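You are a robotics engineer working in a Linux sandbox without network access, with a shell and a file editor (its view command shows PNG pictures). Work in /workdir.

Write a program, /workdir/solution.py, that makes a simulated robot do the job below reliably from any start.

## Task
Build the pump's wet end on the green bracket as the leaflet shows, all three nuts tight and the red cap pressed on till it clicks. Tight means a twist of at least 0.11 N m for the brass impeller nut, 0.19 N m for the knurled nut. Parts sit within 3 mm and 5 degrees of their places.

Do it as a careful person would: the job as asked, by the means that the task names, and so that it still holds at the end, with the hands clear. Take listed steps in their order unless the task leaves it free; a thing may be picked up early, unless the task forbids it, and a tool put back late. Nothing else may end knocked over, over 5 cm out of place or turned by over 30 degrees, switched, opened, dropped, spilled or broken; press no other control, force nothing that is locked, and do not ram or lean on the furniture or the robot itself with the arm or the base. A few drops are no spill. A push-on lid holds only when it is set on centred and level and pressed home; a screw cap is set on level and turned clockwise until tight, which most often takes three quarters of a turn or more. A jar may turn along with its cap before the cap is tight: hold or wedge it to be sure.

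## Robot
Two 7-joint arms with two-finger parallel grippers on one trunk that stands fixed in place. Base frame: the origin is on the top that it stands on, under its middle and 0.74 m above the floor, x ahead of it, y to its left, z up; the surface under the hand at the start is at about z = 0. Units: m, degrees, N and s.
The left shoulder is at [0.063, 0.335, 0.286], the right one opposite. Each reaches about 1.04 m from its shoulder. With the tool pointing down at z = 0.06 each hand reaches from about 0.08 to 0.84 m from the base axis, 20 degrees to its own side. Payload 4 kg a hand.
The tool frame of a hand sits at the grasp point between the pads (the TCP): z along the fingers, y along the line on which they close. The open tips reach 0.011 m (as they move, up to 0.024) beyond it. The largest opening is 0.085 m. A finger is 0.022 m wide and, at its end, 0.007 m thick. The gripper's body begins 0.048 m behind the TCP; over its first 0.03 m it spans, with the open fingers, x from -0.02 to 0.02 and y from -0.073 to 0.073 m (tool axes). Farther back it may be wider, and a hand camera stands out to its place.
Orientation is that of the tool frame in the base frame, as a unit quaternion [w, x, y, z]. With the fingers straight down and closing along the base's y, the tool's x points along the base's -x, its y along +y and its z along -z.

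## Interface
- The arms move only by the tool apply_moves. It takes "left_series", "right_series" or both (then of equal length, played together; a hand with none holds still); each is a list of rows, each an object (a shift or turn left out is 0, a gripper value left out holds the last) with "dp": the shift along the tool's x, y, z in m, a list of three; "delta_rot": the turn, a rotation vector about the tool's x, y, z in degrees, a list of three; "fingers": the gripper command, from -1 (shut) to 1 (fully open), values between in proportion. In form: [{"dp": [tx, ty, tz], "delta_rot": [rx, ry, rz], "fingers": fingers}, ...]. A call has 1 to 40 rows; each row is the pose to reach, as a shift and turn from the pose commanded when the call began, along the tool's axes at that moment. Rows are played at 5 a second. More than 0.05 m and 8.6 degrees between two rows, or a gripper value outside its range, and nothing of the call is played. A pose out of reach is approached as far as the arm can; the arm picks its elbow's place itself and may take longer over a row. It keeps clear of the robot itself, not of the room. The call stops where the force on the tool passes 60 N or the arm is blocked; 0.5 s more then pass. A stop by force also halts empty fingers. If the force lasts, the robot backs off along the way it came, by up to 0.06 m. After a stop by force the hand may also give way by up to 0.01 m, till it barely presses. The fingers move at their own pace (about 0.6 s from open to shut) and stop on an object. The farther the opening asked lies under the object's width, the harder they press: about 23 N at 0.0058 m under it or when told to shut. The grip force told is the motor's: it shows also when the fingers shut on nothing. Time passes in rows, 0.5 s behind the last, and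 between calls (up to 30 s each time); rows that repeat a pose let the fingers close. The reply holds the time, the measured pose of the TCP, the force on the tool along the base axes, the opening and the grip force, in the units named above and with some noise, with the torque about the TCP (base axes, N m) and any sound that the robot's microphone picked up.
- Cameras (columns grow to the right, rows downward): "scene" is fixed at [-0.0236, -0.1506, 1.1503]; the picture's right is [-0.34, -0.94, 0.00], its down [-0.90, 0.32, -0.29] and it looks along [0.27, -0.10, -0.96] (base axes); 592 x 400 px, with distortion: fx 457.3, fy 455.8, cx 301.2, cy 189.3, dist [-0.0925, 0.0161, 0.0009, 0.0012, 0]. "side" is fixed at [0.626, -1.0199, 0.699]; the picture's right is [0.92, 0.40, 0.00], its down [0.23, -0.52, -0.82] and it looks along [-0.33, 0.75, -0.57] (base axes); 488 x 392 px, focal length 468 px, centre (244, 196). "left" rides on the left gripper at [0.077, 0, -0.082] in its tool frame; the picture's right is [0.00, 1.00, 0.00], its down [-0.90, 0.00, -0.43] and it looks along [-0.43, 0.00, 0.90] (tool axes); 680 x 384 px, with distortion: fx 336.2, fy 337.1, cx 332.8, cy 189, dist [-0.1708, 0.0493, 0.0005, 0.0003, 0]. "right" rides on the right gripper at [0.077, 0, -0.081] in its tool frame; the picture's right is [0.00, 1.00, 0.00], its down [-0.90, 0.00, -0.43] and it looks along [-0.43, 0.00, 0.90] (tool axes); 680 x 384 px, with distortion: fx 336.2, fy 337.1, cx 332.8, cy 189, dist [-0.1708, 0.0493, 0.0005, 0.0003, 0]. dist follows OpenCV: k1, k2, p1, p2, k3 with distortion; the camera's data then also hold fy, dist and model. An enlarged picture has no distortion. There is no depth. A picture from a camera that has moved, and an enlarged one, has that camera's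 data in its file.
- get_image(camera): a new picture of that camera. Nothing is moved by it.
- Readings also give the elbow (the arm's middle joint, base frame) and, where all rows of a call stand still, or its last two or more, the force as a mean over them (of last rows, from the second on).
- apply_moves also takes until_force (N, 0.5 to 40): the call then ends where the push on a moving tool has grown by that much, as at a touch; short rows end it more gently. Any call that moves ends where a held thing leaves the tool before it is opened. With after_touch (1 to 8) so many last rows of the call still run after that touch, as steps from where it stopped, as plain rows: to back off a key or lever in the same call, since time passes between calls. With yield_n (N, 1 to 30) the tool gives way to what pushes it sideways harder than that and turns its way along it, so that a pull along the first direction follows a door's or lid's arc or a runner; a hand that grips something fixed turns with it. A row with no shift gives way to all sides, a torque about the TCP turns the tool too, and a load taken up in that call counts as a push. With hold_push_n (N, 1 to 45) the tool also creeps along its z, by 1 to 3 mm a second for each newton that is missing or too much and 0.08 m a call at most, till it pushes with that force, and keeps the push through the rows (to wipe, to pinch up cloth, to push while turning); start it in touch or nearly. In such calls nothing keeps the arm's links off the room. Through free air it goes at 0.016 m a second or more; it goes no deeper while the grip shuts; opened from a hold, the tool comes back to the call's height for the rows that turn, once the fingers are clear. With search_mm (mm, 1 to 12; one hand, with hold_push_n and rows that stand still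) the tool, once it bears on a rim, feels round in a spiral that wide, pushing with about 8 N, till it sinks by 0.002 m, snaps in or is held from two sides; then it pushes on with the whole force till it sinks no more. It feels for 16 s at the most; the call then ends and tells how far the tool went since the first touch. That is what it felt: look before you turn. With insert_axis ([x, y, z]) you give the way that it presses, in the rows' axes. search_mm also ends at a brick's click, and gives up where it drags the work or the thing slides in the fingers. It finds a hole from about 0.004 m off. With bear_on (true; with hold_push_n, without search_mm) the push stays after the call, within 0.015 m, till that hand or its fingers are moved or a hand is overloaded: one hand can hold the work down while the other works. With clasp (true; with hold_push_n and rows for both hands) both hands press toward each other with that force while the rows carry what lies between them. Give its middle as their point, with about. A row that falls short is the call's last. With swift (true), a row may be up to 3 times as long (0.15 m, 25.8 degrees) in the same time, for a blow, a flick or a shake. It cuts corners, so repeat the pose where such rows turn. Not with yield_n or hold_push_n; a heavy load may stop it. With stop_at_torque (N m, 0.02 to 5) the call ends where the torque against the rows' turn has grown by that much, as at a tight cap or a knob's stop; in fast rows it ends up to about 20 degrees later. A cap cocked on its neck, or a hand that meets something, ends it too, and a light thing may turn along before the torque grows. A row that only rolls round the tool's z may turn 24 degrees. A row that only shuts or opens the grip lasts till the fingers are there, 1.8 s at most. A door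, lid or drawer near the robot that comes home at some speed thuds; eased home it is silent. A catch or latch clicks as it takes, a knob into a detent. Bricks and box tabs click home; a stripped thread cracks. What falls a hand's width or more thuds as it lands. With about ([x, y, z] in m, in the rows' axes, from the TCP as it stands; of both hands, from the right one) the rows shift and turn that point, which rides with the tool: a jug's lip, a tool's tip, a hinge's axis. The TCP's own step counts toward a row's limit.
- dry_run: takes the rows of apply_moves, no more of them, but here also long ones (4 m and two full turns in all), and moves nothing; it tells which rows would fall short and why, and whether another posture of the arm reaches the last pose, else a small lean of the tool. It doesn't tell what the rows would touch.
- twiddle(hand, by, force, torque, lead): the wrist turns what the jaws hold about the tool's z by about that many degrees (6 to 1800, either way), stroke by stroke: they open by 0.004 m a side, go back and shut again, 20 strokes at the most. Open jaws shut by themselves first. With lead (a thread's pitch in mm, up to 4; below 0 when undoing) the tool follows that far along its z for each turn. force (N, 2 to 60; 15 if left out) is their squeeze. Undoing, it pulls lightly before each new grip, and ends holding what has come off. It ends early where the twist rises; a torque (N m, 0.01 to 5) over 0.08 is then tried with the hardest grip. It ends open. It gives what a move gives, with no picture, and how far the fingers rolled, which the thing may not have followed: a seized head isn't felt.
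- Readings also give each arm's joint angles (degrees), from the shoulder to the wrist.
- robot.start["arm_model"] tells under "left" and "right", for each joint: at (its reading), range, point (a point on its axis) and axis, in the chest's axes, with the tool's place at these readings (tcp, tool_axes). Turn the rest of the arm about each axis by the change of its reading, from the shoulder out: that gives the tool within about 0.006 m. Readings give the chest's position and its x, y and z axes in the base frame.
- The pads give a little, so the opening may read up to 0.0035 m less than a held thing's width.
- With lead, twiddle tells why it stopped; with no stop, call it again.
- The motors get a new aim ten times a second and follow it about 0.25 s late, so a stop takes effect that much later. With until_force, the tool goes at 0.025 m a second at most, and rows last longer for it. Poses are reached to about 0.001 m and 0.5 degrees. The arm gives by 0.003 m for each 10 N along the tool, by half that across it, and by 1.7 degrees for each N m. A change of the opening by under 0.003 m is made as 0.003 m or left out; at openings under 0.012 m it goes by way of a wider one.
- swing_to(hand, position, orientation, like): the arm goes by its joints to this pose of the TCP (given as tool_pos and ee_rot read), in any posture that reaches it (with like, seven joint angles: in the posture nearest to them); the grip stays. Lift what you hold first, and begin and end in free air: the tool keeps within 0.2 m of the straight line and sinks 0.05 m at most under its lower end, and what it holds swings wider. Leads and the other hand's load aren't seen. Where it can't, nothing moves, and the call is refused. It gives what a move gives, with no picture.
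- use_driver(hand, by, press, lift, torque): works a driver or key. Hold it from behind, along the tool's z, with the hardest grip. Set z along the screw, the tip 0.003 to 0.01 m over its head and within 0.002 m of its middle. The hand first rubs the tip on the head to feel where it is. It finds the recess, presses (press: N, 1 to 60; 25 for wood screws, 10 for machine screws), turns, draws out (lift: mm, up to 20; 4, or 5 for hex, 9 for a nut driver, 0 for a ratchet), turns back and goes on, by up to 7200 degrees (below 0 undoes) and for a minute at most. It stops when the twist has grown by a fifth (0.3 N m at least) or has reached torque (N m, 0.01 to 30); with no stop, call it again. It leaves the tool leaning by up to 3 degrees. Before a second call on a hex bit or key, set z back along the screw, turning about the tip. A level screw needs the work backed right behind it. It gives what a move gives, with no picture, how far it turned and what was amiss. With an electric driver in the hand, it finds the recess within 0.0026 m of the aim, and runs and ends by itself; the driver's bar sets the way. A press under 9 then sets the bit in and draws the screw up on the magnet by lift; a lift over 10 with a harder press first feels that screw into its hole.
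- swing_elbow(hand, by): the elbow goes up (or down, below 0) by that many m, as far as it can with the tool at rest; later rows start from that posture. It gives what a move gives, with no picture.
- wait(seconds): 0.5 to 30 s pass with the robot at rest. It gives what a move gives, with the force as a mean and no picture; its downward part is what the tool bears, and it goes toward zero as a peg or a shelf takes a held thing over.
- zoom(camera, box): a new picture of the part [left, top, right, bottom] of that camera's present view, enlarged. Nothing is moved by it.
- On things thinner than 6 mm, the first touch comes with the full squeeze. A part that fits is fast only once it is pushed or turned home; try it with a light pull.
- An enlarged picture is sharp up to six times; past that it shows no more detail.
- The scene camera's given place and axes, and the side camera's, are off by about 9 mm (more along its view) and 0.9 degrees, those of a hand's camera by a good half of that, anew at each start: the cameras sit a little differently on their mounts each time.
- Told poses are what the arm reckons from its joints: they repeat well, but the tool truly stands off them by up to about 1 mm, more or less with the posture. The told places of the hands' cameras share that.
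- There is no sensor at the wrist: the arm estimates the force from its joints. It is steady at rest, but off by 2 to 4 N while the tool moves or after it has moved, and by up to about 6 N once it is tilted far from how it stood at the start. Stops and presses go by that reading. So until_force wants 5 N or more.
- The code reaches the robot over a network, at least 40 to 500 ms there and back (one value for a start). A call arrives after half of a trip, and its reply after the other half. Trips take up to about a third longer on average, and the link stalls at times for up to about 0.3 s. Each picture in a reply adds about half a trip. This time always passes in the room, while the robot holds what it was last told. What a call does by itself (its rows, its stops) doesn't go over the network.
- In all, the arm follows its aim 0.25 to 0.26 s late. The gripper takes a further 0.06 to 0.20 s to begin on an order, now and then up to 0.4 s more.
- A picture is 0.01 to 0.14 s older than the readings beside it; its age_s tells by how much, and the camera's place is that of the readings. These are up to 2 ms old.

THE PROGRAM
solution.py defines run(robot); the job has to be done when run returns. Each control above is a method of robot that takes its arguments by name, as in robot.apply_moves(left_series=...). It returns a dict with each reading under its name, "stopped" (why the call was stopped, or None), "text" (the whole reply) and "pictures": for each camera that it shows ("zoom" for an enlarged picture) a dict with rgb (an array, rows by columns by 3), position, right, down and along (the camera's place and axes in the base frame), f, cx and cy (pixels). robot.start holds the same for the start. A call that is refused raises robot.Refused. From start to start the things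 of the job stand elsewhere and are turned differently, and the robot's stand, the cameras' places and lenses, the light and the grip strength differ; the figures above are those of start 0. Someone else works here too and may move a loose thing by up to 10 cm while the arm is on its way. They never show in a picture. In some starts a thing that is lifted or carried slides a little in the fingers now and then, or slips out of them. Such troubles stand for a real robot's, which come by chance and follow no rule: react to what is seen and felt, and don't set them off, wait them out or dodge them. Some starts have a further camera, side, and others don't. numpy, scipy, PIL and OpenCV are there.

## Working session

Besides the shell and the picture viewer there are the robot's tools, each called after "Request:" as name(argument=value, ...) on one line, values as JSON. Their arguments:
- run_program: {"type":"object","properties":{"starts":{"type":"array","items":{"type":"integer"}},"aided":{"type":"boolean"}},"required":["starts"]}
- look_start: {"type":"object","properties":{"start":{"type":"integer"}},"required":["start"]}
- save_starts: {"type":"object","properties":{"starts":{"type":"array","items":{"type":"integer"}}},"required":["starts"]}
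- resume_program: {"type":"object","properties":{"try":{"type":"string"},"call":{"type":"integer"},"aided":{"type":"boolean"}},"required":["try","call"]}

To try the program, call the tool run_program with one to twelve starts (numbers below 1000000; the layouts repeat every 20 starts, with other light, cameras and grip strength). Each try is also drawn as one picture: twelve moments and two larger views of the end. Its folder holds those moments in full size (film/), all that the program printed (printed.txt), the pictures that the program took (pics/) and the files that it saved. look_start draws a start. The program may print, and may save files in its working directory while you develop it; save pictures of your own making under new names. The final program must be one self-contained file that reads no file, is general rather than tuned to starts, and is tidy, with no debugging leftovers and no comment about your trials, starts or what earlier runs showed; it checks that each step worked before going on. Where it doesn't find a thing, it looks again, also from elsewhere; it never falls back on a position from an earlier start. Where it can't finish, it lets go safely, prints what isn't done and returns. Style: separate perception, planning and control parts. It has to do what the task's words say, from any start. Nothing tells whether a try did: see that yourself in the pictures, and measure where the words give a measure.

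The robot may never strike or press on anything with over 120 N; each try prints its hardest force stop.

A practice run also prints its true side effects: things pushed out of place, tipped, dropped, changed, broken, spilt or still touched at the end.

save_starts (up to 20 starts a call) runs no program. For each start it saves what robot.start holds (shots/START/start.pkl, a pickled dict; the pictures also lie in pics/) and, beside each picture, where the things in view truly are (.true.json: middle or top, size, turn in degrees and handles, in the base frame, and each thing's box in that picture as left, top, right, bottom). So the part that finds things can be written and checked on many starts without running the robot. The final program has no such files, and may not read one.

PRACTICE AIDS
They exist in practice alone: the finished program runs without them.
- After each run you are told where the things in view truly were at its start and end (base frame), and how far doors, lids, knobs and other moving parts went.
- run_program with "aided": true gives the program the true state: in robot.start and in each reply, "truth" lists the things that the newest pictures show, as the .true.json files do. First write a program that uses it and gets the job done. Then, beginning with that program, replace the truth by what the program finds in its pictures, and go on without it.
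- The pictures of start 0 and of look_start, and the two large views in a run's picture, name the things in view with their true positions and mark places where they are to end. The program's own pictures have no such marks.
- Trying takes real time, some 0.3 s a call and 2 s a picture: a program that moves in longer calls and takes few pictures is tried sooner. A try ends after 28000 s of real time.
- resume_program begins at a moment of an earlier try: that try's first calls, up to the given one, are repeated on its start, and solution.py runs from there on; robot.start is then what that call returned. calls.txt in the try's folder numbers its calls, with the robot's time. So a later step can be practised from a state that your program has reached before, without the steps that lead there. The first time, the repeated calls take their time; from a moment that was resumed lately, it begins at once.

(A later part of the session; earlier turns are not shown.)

```bash
cd /workdir && cat src/f_hands.py
```

```text
# ======================================================================================
# Control: the hands
# ======================================================================================

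ELBOW_FROM_WALL = 0.115  # the least distance of an elbow's middle


class Trouble(Exception):
    """A step did not work out."""


class Link:
    """The line to the robot, with its latest readings and the sounds that it has heard."""

    def __init__(self, robot):
        self.robot, self.readings, self.sounds = robot, robot.start, ""

    def call(self, name, **arguments):
        try:
            reply = getattr(self.robot, name)(**arguments)
        except self.robot.Refused as refusal:
            raise Trouble(f"the robot refused {name}: {refusal}") from refusal
        if "left_tool_pos" in reply:
            self.readings = reply
        self.sounds += str(reply.get("heard") or "")
        return reply

    def has_heard(self, *sounds):
        return any(sound in self.sounds for sound in sounds)


class Hand:
    """One arm with its gripper and its camera."""

    def __init__(self, link, side):
        self.link, self.side, self.arm = link, side, Arm(link.readings, side)
        picture = link.readings["pictures"][side]
        self.lens = Lens(picture)
        self.told_mount = self.pose.inverse() @ told_camera(picture)
        self.mount_error = Pose()
        self.bracket = None        # where this hand finds the bracket
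        self.aim = self.pose       # the pose last commanded
        self.opening = WIDEST      # the opening last commanded
        self.held = None           # a Thing, its pose in the tool frame
        self.grip = 0.0            # the opening at which it was taken

    def reading(self, name):
        return self.link.readings[f"{self.side}_{name}"]

    @property
    def pose(self):
        w, x, y, z = self.reading("ee_rot")
        return Pose(self.reading("tool_pos"), Rotation.from_quat([x, y, z, w]).as_matrix())

    @property
    def width(self):
        return self.reading("grip_width")

    @property
    def angles(self):
        return np.array(self.reading("joint angles"))

    @property
    def twist(self):
        """How far the elbow has wandered round from its place on top."""
        return abs(self.angles[2])

    @property
    def winding(self):
        """How far the tool is rolled from the middle of the wrist's range."""
        roll = self.arm.sense * self.angles[6]
        return roll + wrap(self.arm.polar(self.aim)[3] - 180 - roll)

    @property
    def skeleton(self):
        return self.arm.skeleton(np.array(self.reading("elbow")), self.pose)

    @property
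    def mount(self):
        return self.told_mount @ self.mount_error

    @property
    def body(self):
        """Points of the hand and of what it holds, in the tool frame."""
        if self.held:
            return np.vstack([hand_points(round(self.grip / MM)), self.held.pose.out(self.held.kind.hull)])
        return hand_points(round(max(self.opening, self.width) / MM))

    @property
    def load(self):
        """The pose of what it holds."""
        return self.pose @ self.held.pose

    def rows(self, poses):
        steps = [self.aim.inverse() @ pose for pose in poses]
        fingers = float(np.clip(2 * self.opening / WIDEST - 1, -1, 1))
        return {f"{self.side}_series": [{"dp": step.p.tolist(), "delta_rot": rotvec_of(step.R).tolist(), "fingers": fingers}
                                        for step in steps]}

    def safe_rows(self, poses, least_gap):
        """How many of the poses may go into one call: few if they take the elbow near the wall, none that take it too near."""
        gaps = self.arm.wall_gap(np.array(list(self.arm.elbow_path(self.angles, poses))))
        clear, far = (int(np.cumprod(gaps > least).sum()) for least in (least_gap, least_gap + 0.08))
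        return min(clear, far + 4)

    def follow(self, poses, rest=0, **options):
        """Moves through the poses and rests for so many rows. Returns why it was stopped, or None."""
        poses, stopped, lifts = list(poses) + [poses[-1]] * rest, None, 0
        least_gap = min(ELBOW_FROM_WALL, self.arm.wall_gap(np.array(self.reading("elbow"))) - 8 * MM)
        while poses and not stopped:
            batch = list(takewhile(lambda pose: length(rotvec_of(self.aim.R.T @ pose.R)) < 165, poses[:40]))
            count = len(batch) if options else self.safe_rows(batch, least_gap)
            if not count:
                lifts += 1
                self.link.call("swing_elbow", hand=self.side, by=0.3)
                stopped = "the elbow would meet the wall" if lifts > 12 else None
                continue
            stopped = self.link.call("apply_moves", **self.rows(poses[:count]), **options)["stopped"]
            self.aim, poses = poses[count - 1], poses[count:]
            if any("out of reach" in name for name in self.link.readings):
                stopped = stopped or "the arm fell short"
        if stopped or "hold_push_n" in options:
            self.aim = self.pose
        if self.held and (self.width < self.grip / 2 or "left the tool" in str(stopped)):
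            name, self.held = self.held.kind.name, None
            raise Trouble(f"the {name} left the fingers")
        return stopped

    def move(self, goal, rest=0):
        """A straight move through free air."""
        stopped = self.follow(straight(self.aim, goal), rest)
        if stopped:
            raise Trouble(stopped)

    def feel(self, goal, force, step=0.01):
        """A slow straight move that ends at a touch, with the aim on its line. Returns the touch's height, or None."""
        start, way = self.aim, goal.p - self.aim.p
        if not self.follow(straight(start, goal, step), rest=1, until_force=force):
            return None
        height = self.pose.p[2]
        self.follow([self.aim])
        self.aim = between(start, goal, (self.pose.p - start.p) @ way / max(way @ way, MM ** 2))
        return height

    def lower(self, goal, force, deep_enough, step=0.01):
        """Feels its way down toward the goal. Returns False if it is stopped twice at the same height, above deep_enough."""
        last = np.inf
        for _ in range(4):
            height = self.feel(goal, force, step)
            if height is None or height < deep_enough:
                if height and self.pose.p[2] > height + 0.7 * MM:
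                    self.move(self.aim.at_height(height + 0.3 * MM))
                return True
            if abs(height - last) < MM:
                break
            last = height
            self.move(goal.at_height(last + 3 * MM), rest=1)
        return False

    def descend(self, goal, within):
        """Feels its way down to a goal to which the way ought to be free."""
        if not self.lower(goal, 8, goal.p[2] + within):
            raise Trouble("the hand met something")

    def feel_about(self):
        """Bears down on what it touches and feels round in a small spiral for the way in."""
        self.follow([self.aim], rest=2, hold_push_n=9, search_mm=2, insert_axis=(-UP @ self.aim.R).tolist())

    def settle(self, goal, within=0.35 * MM):
        """Goes to a pose and takes out what the arm misses it by, unless it bears on something.

        Short steps stick, so each new try takes a run-up.
        """
        self.move(goal, rest=2)
        for attempt in range(7):
            miss, askew = self.pose.p - goal.p, length(rotvec_of(goal.R.T @ self.pose.R)) > 0.7
            is_there = length(miss[:2]) < within and abs(miss[2]) < MM and not askew
            if is_there or length(self.reading("force")) > 13:
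                return
            self.aim = Pose(goal.p + miss * (1 if length(miss) > MM else 0.5), self.pose.R if askew else goal.R)
            self.follow([goal.shifted(direction(140 * attempt) * 2.5 * MM + UP * MM), goal], rest=2)

    def set_opening(self, opening):
        self.opening = opening
        self.follow([self.aim], rest=1)

    def let_go(self):
        self.held = None
        self.set_opening(min(WIDEST, self.grip + 9 * MM))

    def swing(self, goal):
        """Goes by the joints to a pose high over everything, and into the posture with the elbow up."""
        x, y, z, w = Rotation.from_matrix(goal.R).as_quat()
        stopped = self.link.call("swing_to", hand=self.side, position=goal.p.tolist(), orientation=[w, x, y, z],
                                 like=self.arm.posture(goal).tolist())["stopped"]
        self.aim = self.pose if stopped else goal
        if stopped:
            raise Trouble(stopped)

    def can_follow(self, poses):
        """Whether the robot finds these poses in reach and clear of itself."""
        poses = poses[::-1][::len(poses) // 40 + 1][::-1]
        return "fall short" not in self.link.call("dry_run", **self.rows(poses))["text"]

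    def roll(self, by):
        now = self.arm.polar(self.aim)
        stopped = self.follow(sweep(self.arm, [now, now + [0, 0, 0, by, 0]]), rest=1)
        if stopped:
            raise Trouble(stopped)

    def unwind(self):
        """Rolls back by a flat or two if the wrist is near the end of its range."""
        if abs(self.winding) > 145 or abs(self.angles[6]) > 150:
            self.roll(-120 * np.sign(self.winding))

    def twiddle(self, by, pitch, torque):
        """Turns the nut between the open fingers. Returns whether the twist rose to the torque.

        The hand first goes back by whole flats, so that its strokes keep to the middle of the wrist's range.
        """
        flats = round((np.sign(by) * min(abs(by), 180) / 2 - self.winding) / 60)
        if flats:
            self.roll(60 * flats)
        stopped = self.link.call("twiddle", hand=self.side, by=float(by), force=15, torque=torque, lead=pitch)["stopped"]
        self.aim, self.opening = Pose.tool(self.pose.p, self.pose.yaw), self.width
        if stopped and "twist" not in stopped:
            raise Trouble(stopped)
        self.unwind()
        return bool(stopped)

    def view_of(self, picture):
        """A picture of this hand's camera, with the fingers marked as hiding what lies behind them."""
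        camera = told_camera(picture) @ self.mount_error
        view = View(picture, camera, camera @ self.mount.inverse())
        for low, high in finger_boxes(self.width):
            view.cover(view.tool.out(box_points(np.minimum(low, high) - MM, np.maximum(low, high) + MM)))
        return view

    def look(self, points=None):
        """A view of everything ahead, or an enlarged one of these points."""
        if points is None:
            return self.view_of(self.link.call("get_image", camera=self.side)["pictures"][self.side])
        pixels = self.lens.pixels((self.pose @ self.mount).into(points))
        return self.zoom(zoom_box(pixels, self.lens.size))

    def look_at(self, thing, margin=5 * MM):
        low, high = np.array([[-1, -1, 0], [1, 1, 0]]) * thing.kind.radius + [[0, 0, 0], [0, 0, thing.kind.height]]
        return self.look(thing.pose.out(box_points(low - margin, high + margin)))

    def zoom(self, box):
        return self.view_of(self.link.call("zoom", camera=self.side, box=box)["pictures"]["zoom"])
```

```bash
cd /workdir && cat src/b_catalogue.py
```

```text
# ======================================================================================
# Catalogue: the parts, the bracket and the gripper
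# ======================================================================================

@dataclass(frozen=True, eq=False)
class Kind:
    """A kind of part. Its frame stands under its middle, at its foot."""
    name: str
    shape: Shape
    rings: tuple         # (radius, height) of the circles that give it away from afar
    face: tuple          # (radius, height) of a ring on its top that shows its colour
    colour: str
    radius: float
    height: float
    grip_width: float
    grip_level: float    # how far above its foot the finger tips end
    period: float = 0.0  # the turn after which it fits again; 0 if it is round
    mark: Shape = None   # edges that tell it from what looks like it
    mark_worth: float = 0.25  # how much it adds to the score if the mark shows
    dark_foot: bool = False  # whether it stands on a ring of black rubber
    faint: bool = False  # whether it may hardly stand out from the bench
    flats: bool = False  # whether it is taken across the flats of a hexagon
    lean: float = 0.0    # how far a hand has to lean to bring it down past the tip of the shaft
    attitude: Pose = Pose()  # the pose of the part itself in this frame
    waist: float = 0.0   # the point of the part's own axis under which this frame stands

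    @property
    def part(self):
        """The kind that it is when it stands upright."""
        return self

    @property
    def lies(self):
        """Whether it lies on its side."""
        return 45 < self.attitude.tilt < 170

    @property
    def pillars(self):
        """Its body as upright cylinders: x, y, radius and top."""
        return [(x, y, outer, top) for x, y, _, outer, _, top in self.shape.tubes]

    @property
    def drums(self):
        """For each tube of its body, points round its two ends."""
        return [np.vstack([ring_points(outer, z, 12) for z in ends]) + [x, y, 0] for x, y, _, outer, *ends in self.shape.tubes]

    @property
    def hull(self):
        """Points all round its body."""
        return np.vstack(self.drums)


@dataclass(frozen=True, eq=False)
class TippedKind(Kind):
    """A part that has fallen over. Unless it is upside down, its top points along the frame's x."""
    part: Kind = None


def tipped(kind, tilts, waist, width, edges, mark=None, spin=0.0):
    """The part at rest at each of the tilts, showing these edges. It is taken at a waist of this width (both in mm)."""
    for tilt in tilts:
        R = turn([0, tilt, 0]) @ turn(UP * spin)
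        hull = (kind.hull - UP * waist * MM) @ R.T
        raised, radius, height = -hull[:, 2].min(), np.linalg.norm(hull[:, :2], axis=1).max(), np.ptp(hull[:, 2])
        attitude = Pose(UP * raised - R[:, 2] * waist * MM, R)
        shape, its_mark = (part and TippedShape(part.among([(kind.shape, Pose())]), attitude, radius, height) for part in (edges, mark))
        lies = tilt < 180
        mark_worth = 0.06 if lies else kind.mark_worth if kind is DIFFUSER else 0.35
        yield TippedKind(kind.name, shape, (), (), kind.colour, radius, height, width * MM, max(1.5 * MM, raised - 9 * MM),
                         period=360 * lies, mark=its_mark, mark_worth=mark_worth,
                         faint=lies and kind in (CHAMBER, *NUTS), attitude=attitude, waist=waist * MM, part=kind)


def metres(*values):
    return tuple(np.array(values) * MM)


STUD_TOP = 130 * MM
SHAFT_TOP = 136 * MM
INLET_TOP = 156 * MM


def cover_shape():
    shape = Shape().circle(12.7, 54).circle(17, 53.4).circle(30, 13.5).tube(12.7, 17, 0, 54).tube(12.7, 30, 0, 13.5)
    for sign in (1, -1):
        ear = (52 * sign, 0)
        shape.circle(3.7, 16, ear).arc(11, 15.5, 90 - 90 * sign - 115, 90 - 90 * sign + 115, ear)
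        shape.tube(3.7, 11, 6, 15.5, ear).tube(0, 9, 6, 14.5, (37 * sign, 0))
        for y in (9, -9):
            shape.line((30 * sign, y, 14.5), (45 * sign, y, 14.5), 6)
    return shape.flank(17, 20, 50, 6)


def casing_flank(shoulder, top):
    """The wall of a casing and the spigot on it."""
    return Shape().drum(30, 0, shoulder).circle(26, 0).circle(25.3, top).circle(22.6, top)


def brass_nut_shape():
    shape = Shape().hexagon(16, 12).hexagon(16, 0).circle(7.4, 14).tube(0, 8, 0, 12).tube(0, 7.4, 12, 14)
    for i in range(6):
        corner = direction(60 * i) * 16 / np.sqrt(3)
        shape.line(corner, corner + UP * 12, 4)
    return shape


def brass_nut_flank():
    """The nut as it lies on a flat: the edges of its upper half, and its dome."""
    shape = Shape().circle(4, 0).tube(0, 8.6, 0, 12).arc(7, 14.3, 60, 240)
    corners = [direction(angle) * 16 / np.sqrt(3) for angle in (60, 120, 180, 240)]
    for a, b in zip(corners, corners[1:]):
        shape.line(a, b, 7).line(a + UP * 12, b + UP * 12, 7)
    for corner in corners:
        shape.line(corner, corner + UP * 12, 9)
    for side in (direction(60), direction(240)):
        shape.line(side * 7.6 + UP * 12, side * 7 + UP * 14.3, 3).line(side * 7 + UP * 14.3, side * 3.5 + UP * 16.5, 5)
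    return shape.line(direction(60) * 3.5 + UP * 16.5, direction(240) * 3.5 + UP * 16.5, 5)


def knurled_nut_shape():
    """The flat lands of its 24 teeth, on the top face, under the chamfer and at the lower end."""
    shape = Shape().tube(0, 11.6, 5, 17).tube(0, 12.3, 5, 16).tube(0, 7.8, 0, 5)
    for r, z in ((11.6, 17), (12.45, 16), (12.45, 5)):
        for tooth in range(0, 360, 15):
            shape.line(direction(tooth - 3.75) * r + UP * z, direction(tooth + 3.75) * r + UP * z, 2)
    return shape


def knurled_nut_flank():
    """The nut from its side, where the grooves between its teeth show best."""
    shape = Shape().drum(12.3, 5.5, 16.5).drum(7.9, 0, 5).circle(3.3, 0)
    for tooth in range(0, 360, 12):
        shape.line(direction(tooth) * 12.3 + UP * 5, direction(tooth) * 12.3 + UP * 17, 7)
    return shape


def bracket_shape():
    """The bracket on its plate. Its x axis runs through the studs, and the brass outlet points along its -y."""
    shape = Shape().circle(39.3, 33.8).circle(46.3, 12.4).circle(23, 36).circle(3, 136).circle(4, 134.3)
    shape.tube(0, 39.3, 12, 33.8).tube(0, 46.3, 9, 12.4).tube(0, 5.5, 34, 124).tube(0, 4, 124, 134.3)
    corners = [(89.3, 59.3, 9.4), (-89.3, 59.3, 9.4), (-89.3, -59.3, 9.4), (89.3, -59.3, 9.4)]
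    for a, b in zip(corners, corners[1:] + corners[:1]):
        shape.line(a, b, 30)
    for stud in ((52, 0), (-52, 0)):
        shape.flank(3, 45, 126, 16, stud).circle(1.9, 130, stud).tube(0, 3, 30, 129, stud).tube(0, 12, 20, 32, stud)
    return shape.flank(4, 126, 134, 5).tube(0, 13, 10, 34, (0, -48))


BRACKET = Kind("bracket", bracket_shape(), metres((39.3, 33.8), (24, 35)), metres(32, 34), "green", 108 * MM, SHAFT_TOP,
               0, 0, 360)
CERAMIC = Kind("ceramic seal ring",
               Shape().circle(6.5, 8.9).circle(13, 8.7).circle(13, 5).circle(13.1, 0).tube(6.4, 13, 0, 8.9),
               metres((6.5, 8.9), (13, 8.7)), metres(9.8, 9), "plain", 13 * MM, 9 * MM, 26 * MM, 1.5 * MM,
               mark=Shape().circle(6.5, 8.9), dark_foot=True)
SPRING = Kind("spring seal",
              Shape().circle(6.3, 16.5).circle(12, 16.4).circle(11.9, 0).tube(6.3, 11.9, 0, 16.5),
              metres((6.3, 16.5), (12, 16.4)), metres(9.3, 16.5), "plain", 12 * MM, 16.5 * MM, 24 * MM, 2 * MM,
              mark=Shape().circle(6.3, 16.5), dark_foot=True)
CHAMBER = Kind("seal chamber",
               Shape().circle(22.6, 26.8).circle(30, 23.7).circle(30, 0).circle(26, 24).flank(30, 3, 21, 5)
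               .tube(26, 30, 0, 23.7).tube(22.6, 25.5, 17.5, 26.8),
               metres((22.6, 26.8), (30, 23.7)), metres(28, 24), "plain", 30 * MM, 27 * MM, 60 * MM, 7 * MM, lean=20)
IMPELLER = Kind("impeller",
                Shape().circle(9.5, 21.7).circle(21.9, 2).hexagon(10.6, 22).tube(5.3, 9.5, 0, 22).tube(5.3, 21.9, 0, 2),
                metres((9.5, 21.7), (21.9, 2)), metres(7.8, 22), "plain", 22 * MM, 22 * MM, 18 * MM, 11.5 * MM, 60,
                mark=Shape().circle(9.5, 21.7).flank(9.5, 12, 20, 8), flats=True)
DIFFUSER = Kind("diffuser ring",
                Shape().circle(22.6, 24.7).circle(30, 21.9).circle(30, 0).circle(26, 22).circle(11.7, 15.9)
                .flank(30, 3, 19, 5).tube(26, 30, 0, 21.9).tube(22.6, 25.5, 12.5, 24.7),
                metres((30, 21.9), (11.7, 15.9)), metres(28, 22), "plain", 30 * MM, 25 * MM, 60 * MM, 14 * MM,
                mark=Shape().circle(11.7, 15.9).tube(22.6, 25, 0, 24.7))
BRASS_NUT = Kind("brass nut", brass_nut_shape(),
                 metres((7.4, 14), (8.6, 10)), metres(4.5, 15.5), "brass", 9.2 * MM, 16.5 * MM, 16 * MM, 2 * MM, 60,
                 flats=True)
COVER = Kind("inlet cover", cover_shape(),
             metres((12.7, 54), (30, 13.5)), metres(15, 54), "green", 63 * MM, 54 * MM, 34 * MM, 30 * MM, 180)
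KNURLED_NUT = Kind("knurled nut", knurled_nut_shape(),
                   metres((11.8, 16.5), (12.2, 5)), metres(7, 17), "plain", 12.5 * MM, 17 * MM, 24.8 * MM, 4.5 * MM, 15,
                   faint=True)
CAP = Kind("red cap",
           Shape().circle(20.2, 14.3).circle(20.3, 0).flank(20.3, 2, 12, 4).tube(0, 20.2, 0, 14.3),
           metres((20.2, 14.3),), metres(12, 15), "red", 20.5 * MM, 15 * MM, 40.5 * MM, 3 * MM)

PARTS = (CERAMIC, SPRING, CHAMBER, IMPELLER, DIFFUSER, BRASS_NUT, COVER, KNURLED_NUT, CAP)
NUTS = (BRASS_NUT, KNURLED_NUT)
CASINGS = (CHAMBER, DIFFUSER, COVER)  # these are not guided by the shaft, but drop over a low spigot
TIPPED = (*tipped(CERAMIC, (92, 180), 4.5, 26, Shape().drum(13, 0, 8.7).circle(13, 5).circle(6.5, 8.9).circle(6.6, 0)),
          *tipped(SPRING, (90, 180), 8, 24, Shape().drum(11.9, 0, 16.4).circle(11.9, 4).circle(6.3, 16.5).circle(6.3, 0)),
          *tipped(CHAMBER, (90, 180), 12, 60, casing_flank(23.7, 26.8).circle(22.6, 17.5)),
          *tipped(DIFFUSER, (90,), 11, 60, casing_flank(21.9, 24.7).circle(11.7, 15.9).circle(12.9, 12.5).tube(12, 26, 12.5, 15.9)),
          *tipped(DIFFUSER, (180,), 11, 60, Shape().drum(30, 0, 21.9).circle(26, 0).circle(12.9, 12.5), Shape().circle(12.9, 12.5)),
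          *tipped(IMPELLER, (90, 133, 180), 2, 44, Shape().circle(21.9, 0).circle(5.7, 0).circle(9.5, 21.7).flank(9.5, 10, 21, 10)),
          *tipped(BRASS_NUT, (90,), 6, 18, brass_nut_flank(), spin=30),
          *tipped(COVER, (108,), 40, 34, cover_shape().circle(30, 0).circle(25.5, 0), spin=90),
          *tipped(KNURLED_NUT, (90,), 10.5, 24.8, knurled_nut_flank(), Shape().drum(7.9, 0, 5)),
          *tipped(KNURLED_NUT, (180,), 10.5, 24.8, Shape().circle(12, 5).circle(7.8, 0).circle(3.3, 0), Shape().circle(7.8, 0).circle(3.3, 0)),
          *tipped(CAP, (90, 180), 7.5, 40.5, Shape().drum(20.3, 0, 14.5).circle(17.4, 0), Shape().circle(17.4, 0)))


@dataclass(frozen=True, eq=False)
class Step:
    """A step of the leaflet: a part, and its seat in the bracket's frame."""
    kind: Kind
    seat: Pose
    entry: float = SHAFT_TOP  # the height of the tip that the part goes over
    pitch: float = 0.0        # of a nut's thread, in mm
    torque: float = 0.0       # the twist from which a nut counts as tight, in N m
    lead_in: float = 0.0      # how far at least a nut drops over the tip before its thread takes


def seat_at(x, z, yaw=0.0):
    return Pose.upright([x * MM, 0, z * MM], yaw)


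STEPS = (Step(CERAMIC, seat_at(0, 34)),
         Step(SPRING, seat_at(0, 43)),
         Step(CHAMBER, seat_at(0, 34)),
         Step(IMPELLER, seat_at(0, 59.5, 30)),
         Step(DIFFUSER, seat_at(0, 58)),
         Step(IMPELLER, seat_at(0, 81.5, 30)),
         Step(DIFFUSER, seat_at(0, 80)),
         Step(IMPELLER, seat_at(0, 103.5, 30)),
         Step(BRASS_NUT, seat_at(0, 125), pitch=1.25, torque=0.11, lead_in=2.2 * MM),
         Step(COVER, seat_at(0, 102)),
         Step(KNURLED_NUT, seat_at(52, 118), STUD_TOP, pitch=1.0, torque=0.19, lead_in=4.2 * MM),
         Step(KNURLED_NUT, seat_at(-52, 118), STUD_TOP, pitch=1.0, torque=0.19, lead_in=4.2 * MM),
         Step(CAP, seat_at(0, 144), INLET_TOP))
COVER_NUTS = [step for step in STEPS if step.kind is KNURLED_NUT]

# The leaflet's frame stands under its middle, with x along its foot and y toward its back.
LEAFLET_SIZE = np.array([0.42, 0.193, 0.265])
LEAFLET_FOOT = np.array([0, -LEAFLET_SIZE[1] / 2, 0])
LEAFLET_RISE = np.array([0, 0.153, LEAFLET_SIZE[2]])  # from its foot to its top edge
# The wall with its sign rises right behind the leaflet, and cartons may line the wall on both sides, from this corner on.
CARTON_CORNER = np.array([0.37, -0.09, 0.125])
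PLATE_TOP = 10 * MM
PLATE = np.array([[-0.09, -0.06, -PLATE_TOP], [0.09, 0.06, PLATE_TOP]])  # the bracket's, in its frame
PLATE_RIMS = [np.where(np.arange(3) == axis, end, PLATE) for end in PLATE for axis in (0, 1)]

# The robot's own foot, its flange and its slanting post, as upright cylinders (x, y, radius and top), and the plate over the foot.
ROBOT_STAND = ((0, 0, 0.048, 0.11), (-0.09, 0, 0.04, 0.11), *((0.02 - 0.27 * top, 0, 0.028, top) for top in (0.18, 0.28, 0.38, 0.48, 0.6)))
STAND_PLATE = np.array([[-0.09, -0.026, 0.092], [0.075, 0.026, 0.112]])
FINGER_WIDTH = 22 * MM
WIDEST = 85 * MM
PALM_BEHIND_TCP = 48 * MM
HAND_BOXES = (((-0.02, -0.073, -0.078), (0.02, 0.073, -PALM_BEHIND_TCP)),  # the gripper's knuckles
              ((-0.038, -0.045, -0.15), (0.038, 0.045, -0.078)),           # its body
              ((0.038, -0.03, -0.125), (0.115, 0.03, -0.065)),             # the camera
              ((0.038, -0.055, -0.2), (0.1, 0.055, -0.125)),               # the housing over it
              ((-0.04, -0.04, -0.35), (0.04, 0.04, -0.15)))                # the wrist


def tip_reach(opening):
    """How far the finger tips stand beyond the TCP; they swing back as they open."""
    return float(np.interp(opening, metres(0, 12, 26, 42, 60, 72, 85), metres(24.2, 24.2, 23.7, 22.2, 18.9, 15.7, 11.2)))


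def finger_boxes(opening):
    """The pads and their links, as boxes (low corner, high corner) in the tool frame."""
    tip, half, boxes = tip_reach(opening), opening / 2, []
    for x, y0, y1, z0, z1 in ((FINGER_WIDTH / 2, half, half + 8 * MM, tip - 38 * MM, tip),
                              (8 * MM, half + 8 * MM, half + 14 * MM, tip - 38 * MM, tip - 6 * MM),
                              (14 * MM, half, half + 22 * MM, tip - 52 * MM, tip - 32 * MM),
                              (19 * MM, half, max(half + 30 * MM, 62 * MM), -PALM_BEHIND_TCP, tip - 44 * MM)):
        boxes += [((-x, sign * y0, z0), (x, sign * y1, z1)) for sign in (1, -1)]
    return boxes
```

```bash
cd /workdir && cat src/d_finding.py
```

```text
# ======================================================================================
# Perception: finding the bracket, the parts and the furniture
# ======================================================================================

@dataclass(eq=False)
class Thing:
    kind: Kind
    pose: Pose
    score: float = 1.0
    doubted: bool = False  # whether tries to take it have come to nothing

    @property
    def is_sure(self):
        return self.score >= 0.42 and not self.doubted

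    @property
    def is_propped(self):
        """Whether it leans on something."""
        return self.pose.tilt > 7

    @property
    def footing(self):
        """The pose that it would have if it did not lean."""
        if not self.is_propped:
            return self.pose
        ground = max(0.0, self.pose.out(self.kind.hull)[:, 2].min())
        return Pose.upright(self.pose.out(UP * self.kind.height / 2), self.pose.yaw).at_height(ground)

    def rests_like(self, other):
        turned = self.kind.lies and abs(wrap(self.pose.yaw - other.pose.yaw)) > 25
        return self.kind is other.kind and not turned and (self.pose.inverse() @ other.pose).tilt < 7


def has_colour(colours, name):
    """Which of the RGB values pass for the named colour, whatever the light."""
    r, g, b = np.moveaxis(np.asarray(colours, float) + 2, -1, 0)
    high, low = np.maximum(np.maximum(r, g), b), np.minimum(np.minimum(r, g), b)
    return {"green": lambda: (g > 1.13 * r) & (g > 0.95 * b) & (b > r),
            "red": lambda: (r > 1.35 * g) & (r > 1.35 * b) & (g < 1.3 * b),
            "brass": lambda: (r > 1.35 * b) & (g > 1.2 * b) & (r > 0.98 * g),
            "plain": lambda: high < 1.6 * low}[name]()


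def colour_share(view, kind, pose):
    colours = view.colours(pose.out(ring_points(*kind.face)))
    return float(has_colour(colours, kind.colour).mean()) if len(colours) >= 6 else 0.0


class TopView:
    """A picture laid out on a level plane, in which level circles are round and can be searched for."""
    HEIGHT = 16 * MM

    def __init__(self, view, spread=1.15):
        self.view, self.eye = view, view.camera.p
        far = spread * self.eye[2]
        ground = np.r_[self.eye[:2], self.HEIGHT] + shift_grid(far, far / 40)
        ground = ground[view.lens.holds(view.pixels(ground))]
        self.empty = len(ground) < 4
        if self.empty:
            return
        self.step = max(0.7 * MM, 0.9 / view.scale(ground.mean(0)))
        self.origin = ground[:, :2].min(0) - far / 40
        xs, ys = (np.arange(a, b, self.step) for a, b in zip(self.origin, ground[:, :2].max(0) + far / 40))
        pixels = view.pixels(np.stack(np.meshgrid(xs, ys, [self.HEIGHT]), -1)[:, :, 0])
        shown = cv2.erode(view.shows(pixels).astype(np.uint8), np.ones((3, 3), np.uint8))
        self.field = edge_field(sample(view.tone(0.8), pixels), 3.5) * shown[..., None]

    def ring_scores(self, radius, height):
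        """For each cell, how well a circle over it, at that height, is borne out."""
        grow = (self.eye[2] - self.HEIGHT) / (self.eye[2] - height)
        cells = radius * grow / self.step
        y, x = np.mgrid[-int(cells) - 2:int(cells) + 3, -int(cells) - 2:int(cells) + 3]
        band, angle = np.clip(1.2 - np.abs(np.hypot(x, y) - cells), 0, 1), 2 * np.arctan2(y, x)
        scores = sum(cv2.filter2D(self.field[..., i], -1, band * wave / band.sum(), borderType=cv2.BORDER_CONSTANT)
                     for i, wave in enumerate((np.cos(angle), np.sin(angle))))
        shift = (self.eye[:2] - self.origin) / self.step * (1 - grow)
        return cv2.warpAffine(scores, np.c_[np.eye(2) * grow, shift], scores.shape[::-1],
                              flags=cv2.INTER_LINEAR | cv2.WARP_INVERSE_MAP)

    def peaks(self, kind, scores, least, apart):
        """Parts at the cells that score best within so many cells round them, best first."""
        rows, columns = np.nonzero((scores > least) & (scores >= cv2.dilate(scores, np.ones((int(apart) * 2 + 1,) * 2, np.uint8))))
        things = [Thing(kind, Pose([*(self.origin + self.step * np.array([c, r])), 0]), float(scores[r, c]))
                  for r, c in zip(rows, columns)]
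        return sorted(things, key=lambda thing: -thing.score)

    def candidates(self, kind, least, most=5):
        """Where a part of this kind may stand, going by its circles and its colour."""
        if self.empty:
            return []
        scores = np.mean([self.ring_scores(*ring) for ring in kind.rings], axis=0)
        things = self.peaks(kind, scores, least, kind.rings[0][0] / self.step)[:40]
        return [thing for thing in things if colour_share(self.view, kind, thing.pose) > 0.5][:most]

    def lumps(self, kind, most=8):
        """Where a part of this kind may lie in any way, going by edges of all directions that crowd together."""
        if self.empty:
            return []
        size = min(kind.radius, 0.03) / self.step
        field = self.field * np.linalg.norm(self.field, axis=-1, keepdims=True)
        crowd, drift = (cv2.GaussianBlur(image, (0, 0), 0.8 * size) for image in (np.linalg.norm(field, axis=-1), field))
        return self.peaks(kind, (crowd - 0.8 * np.linalg.norm(drift, axis=-1)) * size / 15, 0.15, size)[:most]


def fit_standing(views, kind, near, span=3 * MM):
    """The part, standing within span of a pose, as the pictures show it. If it lies on its side, it points about as the pose does."""
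    finest = max(0.4 * MM, 0.7 / views[0].scale(near.p))
    grain, pose = max(finest, span / 12), near
    if kind.lies:
        pose = best_of(views, kind.shape, pose, shift_grid(span, 1.5 * grain), np.arange(-45, 45, 7.5), 1.5 * grain)
        pose = best_of(views, kind.shape, pose, shift_grid(5 * MM, grain / 2), np.arange(-4, 5, 2), grain / 2)
    else:
        pose = best_of(views, kind.shape, pose, shift_grid(span, grain), grain=grain)
        if kind.period:
            turns = np.arange(0, kind.period, min(4.0, kind.period / 6))
            pose = best_of(views, kind.shape, pose, shift_grid(3 * grain, grain), turns, grain)
            pose = best_of(views, kind.shape, pose, shift_grid(2 * grain, finest), np.arange(-7.5, 7.5, 2.5), finest)
    pose = refine(views, kind.shape, pose, [2, 2, 0.7, 0, 0, 4 if kind.period else 0])
    return Thing(kind, pose, match_score(views, kind.shape, pose))


def fit_propped(view, kind, near, span):
    """The part within span of a pose on the ground, leaning any way on something that it has fallen against."""
    grain, rim, toward_eye = max(1.5 * MM, span / 8), min(kind.radius, 30 * MM), view.camera.p - near.p
    tilts = [turn(hinge) for hinge in shift_grid(40, 8) if 7 < length(hinge) < 42]
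    poses = [Pose(near.p + UP * rim * length(R[:2, 2]) - R[:, 2] * [1, 1, 0] * kind.height / 2, R)
             for R in tilts if R[:, 2] @ toward_eye > 0.45 * length(toward_eye)]
    pose = best_among([view], kind.shape, poses or [near], shift_grid(span, grain), 1.5 * grain)
    pose = refine([view], kind.shape, pose, [3, 3, 3, 8, 8, 0], (3, 2, 1.2))
    if kind.period:
        pose = best_of([view], kind.shape, pose, shift_grid(MM, MM), np.arange(0, kind.period, 4.0), MM)
    pose = refine([view], kind.shape, pose, [2, 2, 3, 4, 4, 4 if kind.period else 0])
    return Thing(kind, pose, match_score([view], kind.shape, pose))


LOOK_ALIKES = ((CERAMIC, SPRING, KNURLED_NUT), (CHAMBER, DIFFUSER))


def has_dark_foot(view, kind, pose):
    """Whether a seal in this pose is darker round its foot than round its top or, seen end on, darker than the bench."""
    eye = pose.into(view.camera.p)
    if length(eye[:2]) > 0.36 * abs(eye[2]):
        flank = np.array([direction(heading(eye) + by) * kind.radius + UP * z for by in range(-60, 61, 6) for z in metres(1, 2, 3)])
        foot, other, rank = flank, flank + UP * (kind.height - 4 * MM), 85
    else:
        foot, other, rank = ring_points(9.5 * MM, 0), ring_points(1.5 * kind.radius, kind.height), 50
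    foot, other = (view.colours(pose.out(points)) for points in (foot, other))
    return bool(foot.size and other.size and np.percentile(foot, rank) < 0.75 * np.percentile(other, rank))


def shows_mark(view, thing):
    """Whether the view shows the part's mark; None if it has none in sight."""
    kind = thing.kind
    if kind is not kind.part and kind.part.dark_foot:
        return has_dark_foot(view, kind.part, thing.pose @ kind.attitude)
    if kind.mark and len(view.edges(kind.mark, thing.pose)[0]) > 0.6 * len(kind.mark.points):
        return match_score([view], kind.mark, thing.pose) > (0.12 if kind.lies else 0.25)
    return None


def is_in_plain_sight(view, thing):
    """Whether most of the edges that face the camera are in sight, enclose its colour and show as more than a straight line."""
    facing, _ = thing.kind.shape.edges_seen_from(thing.pose.into(view.camera.p))
    points, pixels, normals = view.edges(thing.kind.shape, thing.pose)
    if len(points) <= 0.65 * len(facing):
        return False
    inside = view.colours(thing.pose.out(0.85 * points + 0.15 * points.mean(0)))
    across, along = np.linalg.eigvalsh(normals.T * view.agreement(pixels, normals) @ normals)
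    return has_colour(inside, thing.kind.colour).sum() > len(inside) / 2 and across > 0.018 * along


def is_borne_out(view, thing, least_if_faint=0.28):
    """Whether the view shows the part's edges, and its mark if that is in sight."""
    return (thing.is_sure or thing.kind.faint and thing.score > least_if_faint) and shows_mark(view, thing) is not False


def recognise(view, guesses, span, possible):
    """Which of the possible kinds stands where the guesses say, be it one that they name or one that looks like it; or None."""
    places = {guess.kind.part: guess.footing for guess in guesses[::-1]}
    for guess, family in product(guesses, LOOK_ALIKES):
        if guess.kind.part in family:
            places = {**dict.fromkeys(family, guess.footing), **places}
    kinds = [kind for kind in possible if kind.part in places]
    fits = [fit_standing([view], kind, places[kind.part].nudged([0, 0, 0, 0, 0, by]), span)
            for kind in kinds for by in (range(0, 360, 90) if kind.lies else (0,))]
    if all(fit.score < 0.7 for fit in fits):
        may_lean = {kind.part for kind in kinds if kind.lies} - set(NUTS)
        leaning = [fit_propped(view, kind, places[kind.part], span) for kind in kinds if kind.part in may_lean and not kind.lies]
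        fits += [fit for fit in leaning if fit.is_propped and fit.score > 0.55]

    def merit(fit):
        lies_as_before = fit.kind.lies and fit.rests_like(guesses[0])
        return fit.score + fit.kind.mark_worth * bool(shows_mark(view, fit)) + 0.07 * lies_as_before - 0.15 * fit.is_propped
    return max((fit for fit in fits if is_in_plain_sight(view, fit) and is_borne_out(view, fit)), key=merit, default=None)


def make_out(view, known):
    """A faint part right where it is known to stand, though it may hardly show in the hand's shadow; or None."""
    seen = fit_standing([view], known.kind, known.pose)
    return seen if known.kind.faint and known.is_sure and is_borne_out(view, seen, 0.16) else None


def fit_bracket(view, near):
    """The bracket near a place, or None. The brass outlet tells its front from its back."""
    grain = max(1.5 * MM, 1 / view.scale(near.p))
    pose = best_of([view], BRACKET.shape, near, shift_grid(2 * grain, grain), np.arange(0, 180, 2.0), 2 * grain)
    pose = refine([view], BRACKET.shape, pose, [5, 5, 10, 1, 1, 3], (4, 2, 1))
    pose = Pose.upright(pose.p * [1, 1, 0] + (view.camera.p - pose.p) * [1, 1, 0] * pose.p[2] / -view.camera.p[2], pose.yaw)
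    outlet = box_points((-0.008, -0.056, 0.03), (0.008, -0.044, 0.03), 0.004)
    choices = [pose, pose.nudged([0, 0, 0, 0, 0, 180])]
    brass = [has_colour(view.colours(choice.out(outlet)), "brass").sum() / len(outlet) for choice in choices]
    if max(brass) < 0.25 + min(brass):
        return None
    pose = choices[int(np.argmax(brass))]
    fitted = refine([view], BRACKET.shape, pose, [5, 5, 10, 1, 1, 3], (2, 1))
    return Thing(BRACKET, pose, match_score([view], BRACKET.shape, fitted))


def find_bracket(views):
    """The bracket's pose as the best of these views shows it, or None."""
    found = [fit_bracket(view, near.pose) for view in views for near in TopView(view).candidates(BRACKET, 0.2, 3)]
    found = [thing for thing in found if thing and thing.score > 0.35]
    return max(found, key=lambda thing: thing.score).pose if found else None


def fit_bracket_closely(view, shape, near, span):
    """The bracket within span of a pose, free to seem tilted and raised, as it does to a camera that sits askew."""
    ray = near.out(UP * 0.03) - view.camera.p
    fits = []
    for depth in (0, 0.012, -0.012, 0.024, -0.024):
        pose = near.shifted(ray / length(ray) * depth)
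        pose = best_of([view], shape, pose, shift_grid(span, 2 * MM), np.arange(-4, 5, 2), 2.5 * MM)
        pose = refine([view], shape, pose, [4, 4, 8, 1.5, 1.5, 2], (3, 2, 1.2, 0.6, 0.4))
        fits.append(Thing(BRACKET, pose, match_score([view], shape, pose)))
        if fits[-1].score > 0.68:
            break
    return max(fits, key=lambda fit: fit.score)


def refit_bracket(view, shape, known):
    """The bracket's pose that puts the tip of its shaft where this view has it."""
    pose = refine([view], shape, known, [1, 1, 0.5, 0.2, 0.2, 0.3])
    if match_score([view], shape, pose) < 0.35:
        return known
    return Pose.upright(pose.out(UP * SHAFT_TOP) * [1, 1, 0], pose.yaw)


def fit_held(view, thing):
    """A part in the fingers as the view shows it, given the pose in the tool frame from which it may have slid."""
    kind, before = thing.kind, view.tool @ thing.pose
    in_place = best_of([view], kind.shape, before, shift_grid(1.6 * MM, 0.4 * MM))
    slides = shift_grid(6 * MM, 0.5 * MM, view.tool.R.T[::2]) + view.tool.R[:, 2] * 3 * MM
    pads = view.tool.out([0, 0, tip_reach(kind.grip_width) - 4 * MM])
    fits = []
    for swing in (None, 0, -5, 5, -11, 11):
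        swivel = turn(view.tool.R[:, 1] * (swing or 0))
        swung = Pose(pads + swivel @ (before.p - pads), swivel @ before.R)
        pose = in_place if swing is None else best_of([view], kind.shape, swung, slides)
        pose = refine([view], kind.shape, pose, [2, 2, 1, 2, 2, 3 if kind.period else 0])
        fits.append(Thing(kind, view.tool.inverse() @ pose, match_score([view], kind.shape, pose)))
    return max(fits, key=lambda fit: fit.score + 0.08 * (fit is fits[0]))


def fit_seated(view, kind, seat, others):
    """A part at or above its seat as the view shows it; others are the things round it."""
    shape = kind.shape.among([(other.kind.shape, seat.inverse() @ other.pose) for other in others])
    heights = np.arange(-4, max(20, (SHAFT_TOP - seat.p[2]) / MM), 0.5)[:, None] * MM * UP
    turns = np.arange(0, kind.period, kind.period / 12) if kind in NUTS else (0.0,)
    pose = best_of([view], shape, seat, heights, turns, MM)
    pose = refine([view], shape, pose, [0.4, 0.4, 2, 1, 1, 3 if kind.period else 0])
    return Thing(kind, pose, match_score([view], shape, pose))


def fit_leaflet(views, near, span, turns):
    """The leaflet near a pose, by its outline, which is brighter inside than outside; with a score from 0 to 1."""
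    half, slope = np.array([LEAFLET_SIZE[0] / 2, 0, 0]), LEAFLET_RISE / length(LEAFLET_RISE)
    rim, inward = [], []
    for share in np.linspace(0.03, 0.97, 20):
        foot, middle = LEAFLET_FOOT + half * (2 * share - 1), LEAFLET_FOOT + LEAFLET_RISE * share
        rim += [foot, foot + LEAFLET_RISE, middle - half, middle + half]
        inward += [slope, -slope, [1, 0, 0], [-1, 0, 0]]
    rim, inward = np.array(rim), np.array(inward) * 0.005
    step = max(0.003, span / 30)
    shifts, best, best_score = shift_grid(span, step, near.R.T[:2]), near, -1.0
    shifts = shifts[np.abs(shifts @ near.R[:, 1]) <= max(span / 2, 0.03)]
    greys = [view.tone().mean(-1) for view in views]
    for angle in turns:
        pose, total, count = near.nudged([0, 0, 0, 0, 0, angle]), 0.0, 0.0
        for view, grey in zip(views, greys):
            inside, outside = (view.pixels(pose.out(rim + sign * inward) + shifts[:, None]) for sign in (1, -1))
            shown = view.shows(inside) & view.shows(outside)
            total = total + (np.tanh((sample(grey, inside) - sample(grey, outside)) / 30) * shown).sum(1)
            count = count + shown.sum(1)
        scores = total / np.maximum(count, len(rim) / 2)
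        if scores.max() > best_score:
            best, best_score = pose.shifted(shifts[scores.argmax()]), float(scores.max())
    return best, best_score


def free_of_cartons(views, leaflet, sign, known):
    """How far along the wall, to one side of the leaflet, the views show no carton, going on from where that is known."""
    while known < 0.7:
        patch = leaflet.out(box_points((sign * known, -0.03, 0.01), (sign * (known + 0.04), 0.05, 0.02), 0.008))
        sights = [colours for view in views for colours in [view.colours(patch)] if len(colours) == len(patch)]
        if not sights or any(has_colour(colours, "brass").mean() > 0.08 for colours in sights):
            break
        known += 0.01
    return known


def solve_mount(sightings, bracket):
    """How a hand's camera truly sits, and where that hand finds the bracket.

    Each sighting is the camera's told pose and the bracket's pose in the camera's frame.
    """
    marks = box_points((-0.05, -0.04, 0.02), (0.05, 0.04, 0.12))

    def unpack(x):
        return Pose().nudged(x[:6]), bracket.nudged([*x[6:9], 0, 0, x[9]])

    def misses(x):
        mount, place = unpack(x)
        gaps = [((told @ mount @ seen).out(marks) - place.out(marks)).ravel() / MM for told, seen in sightings]
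        return np.concatenate(gaps + [x[:3] / [10, 10, 20], x[3:6] / 1.5, [place.p[2] / (0.5 * MM)]])

    answer = least_squares(misses, np.zeros(10))
    return *unpack(answer.x), float(np.sqrt(np.mean(answer.fun ** 2))) * MM
```

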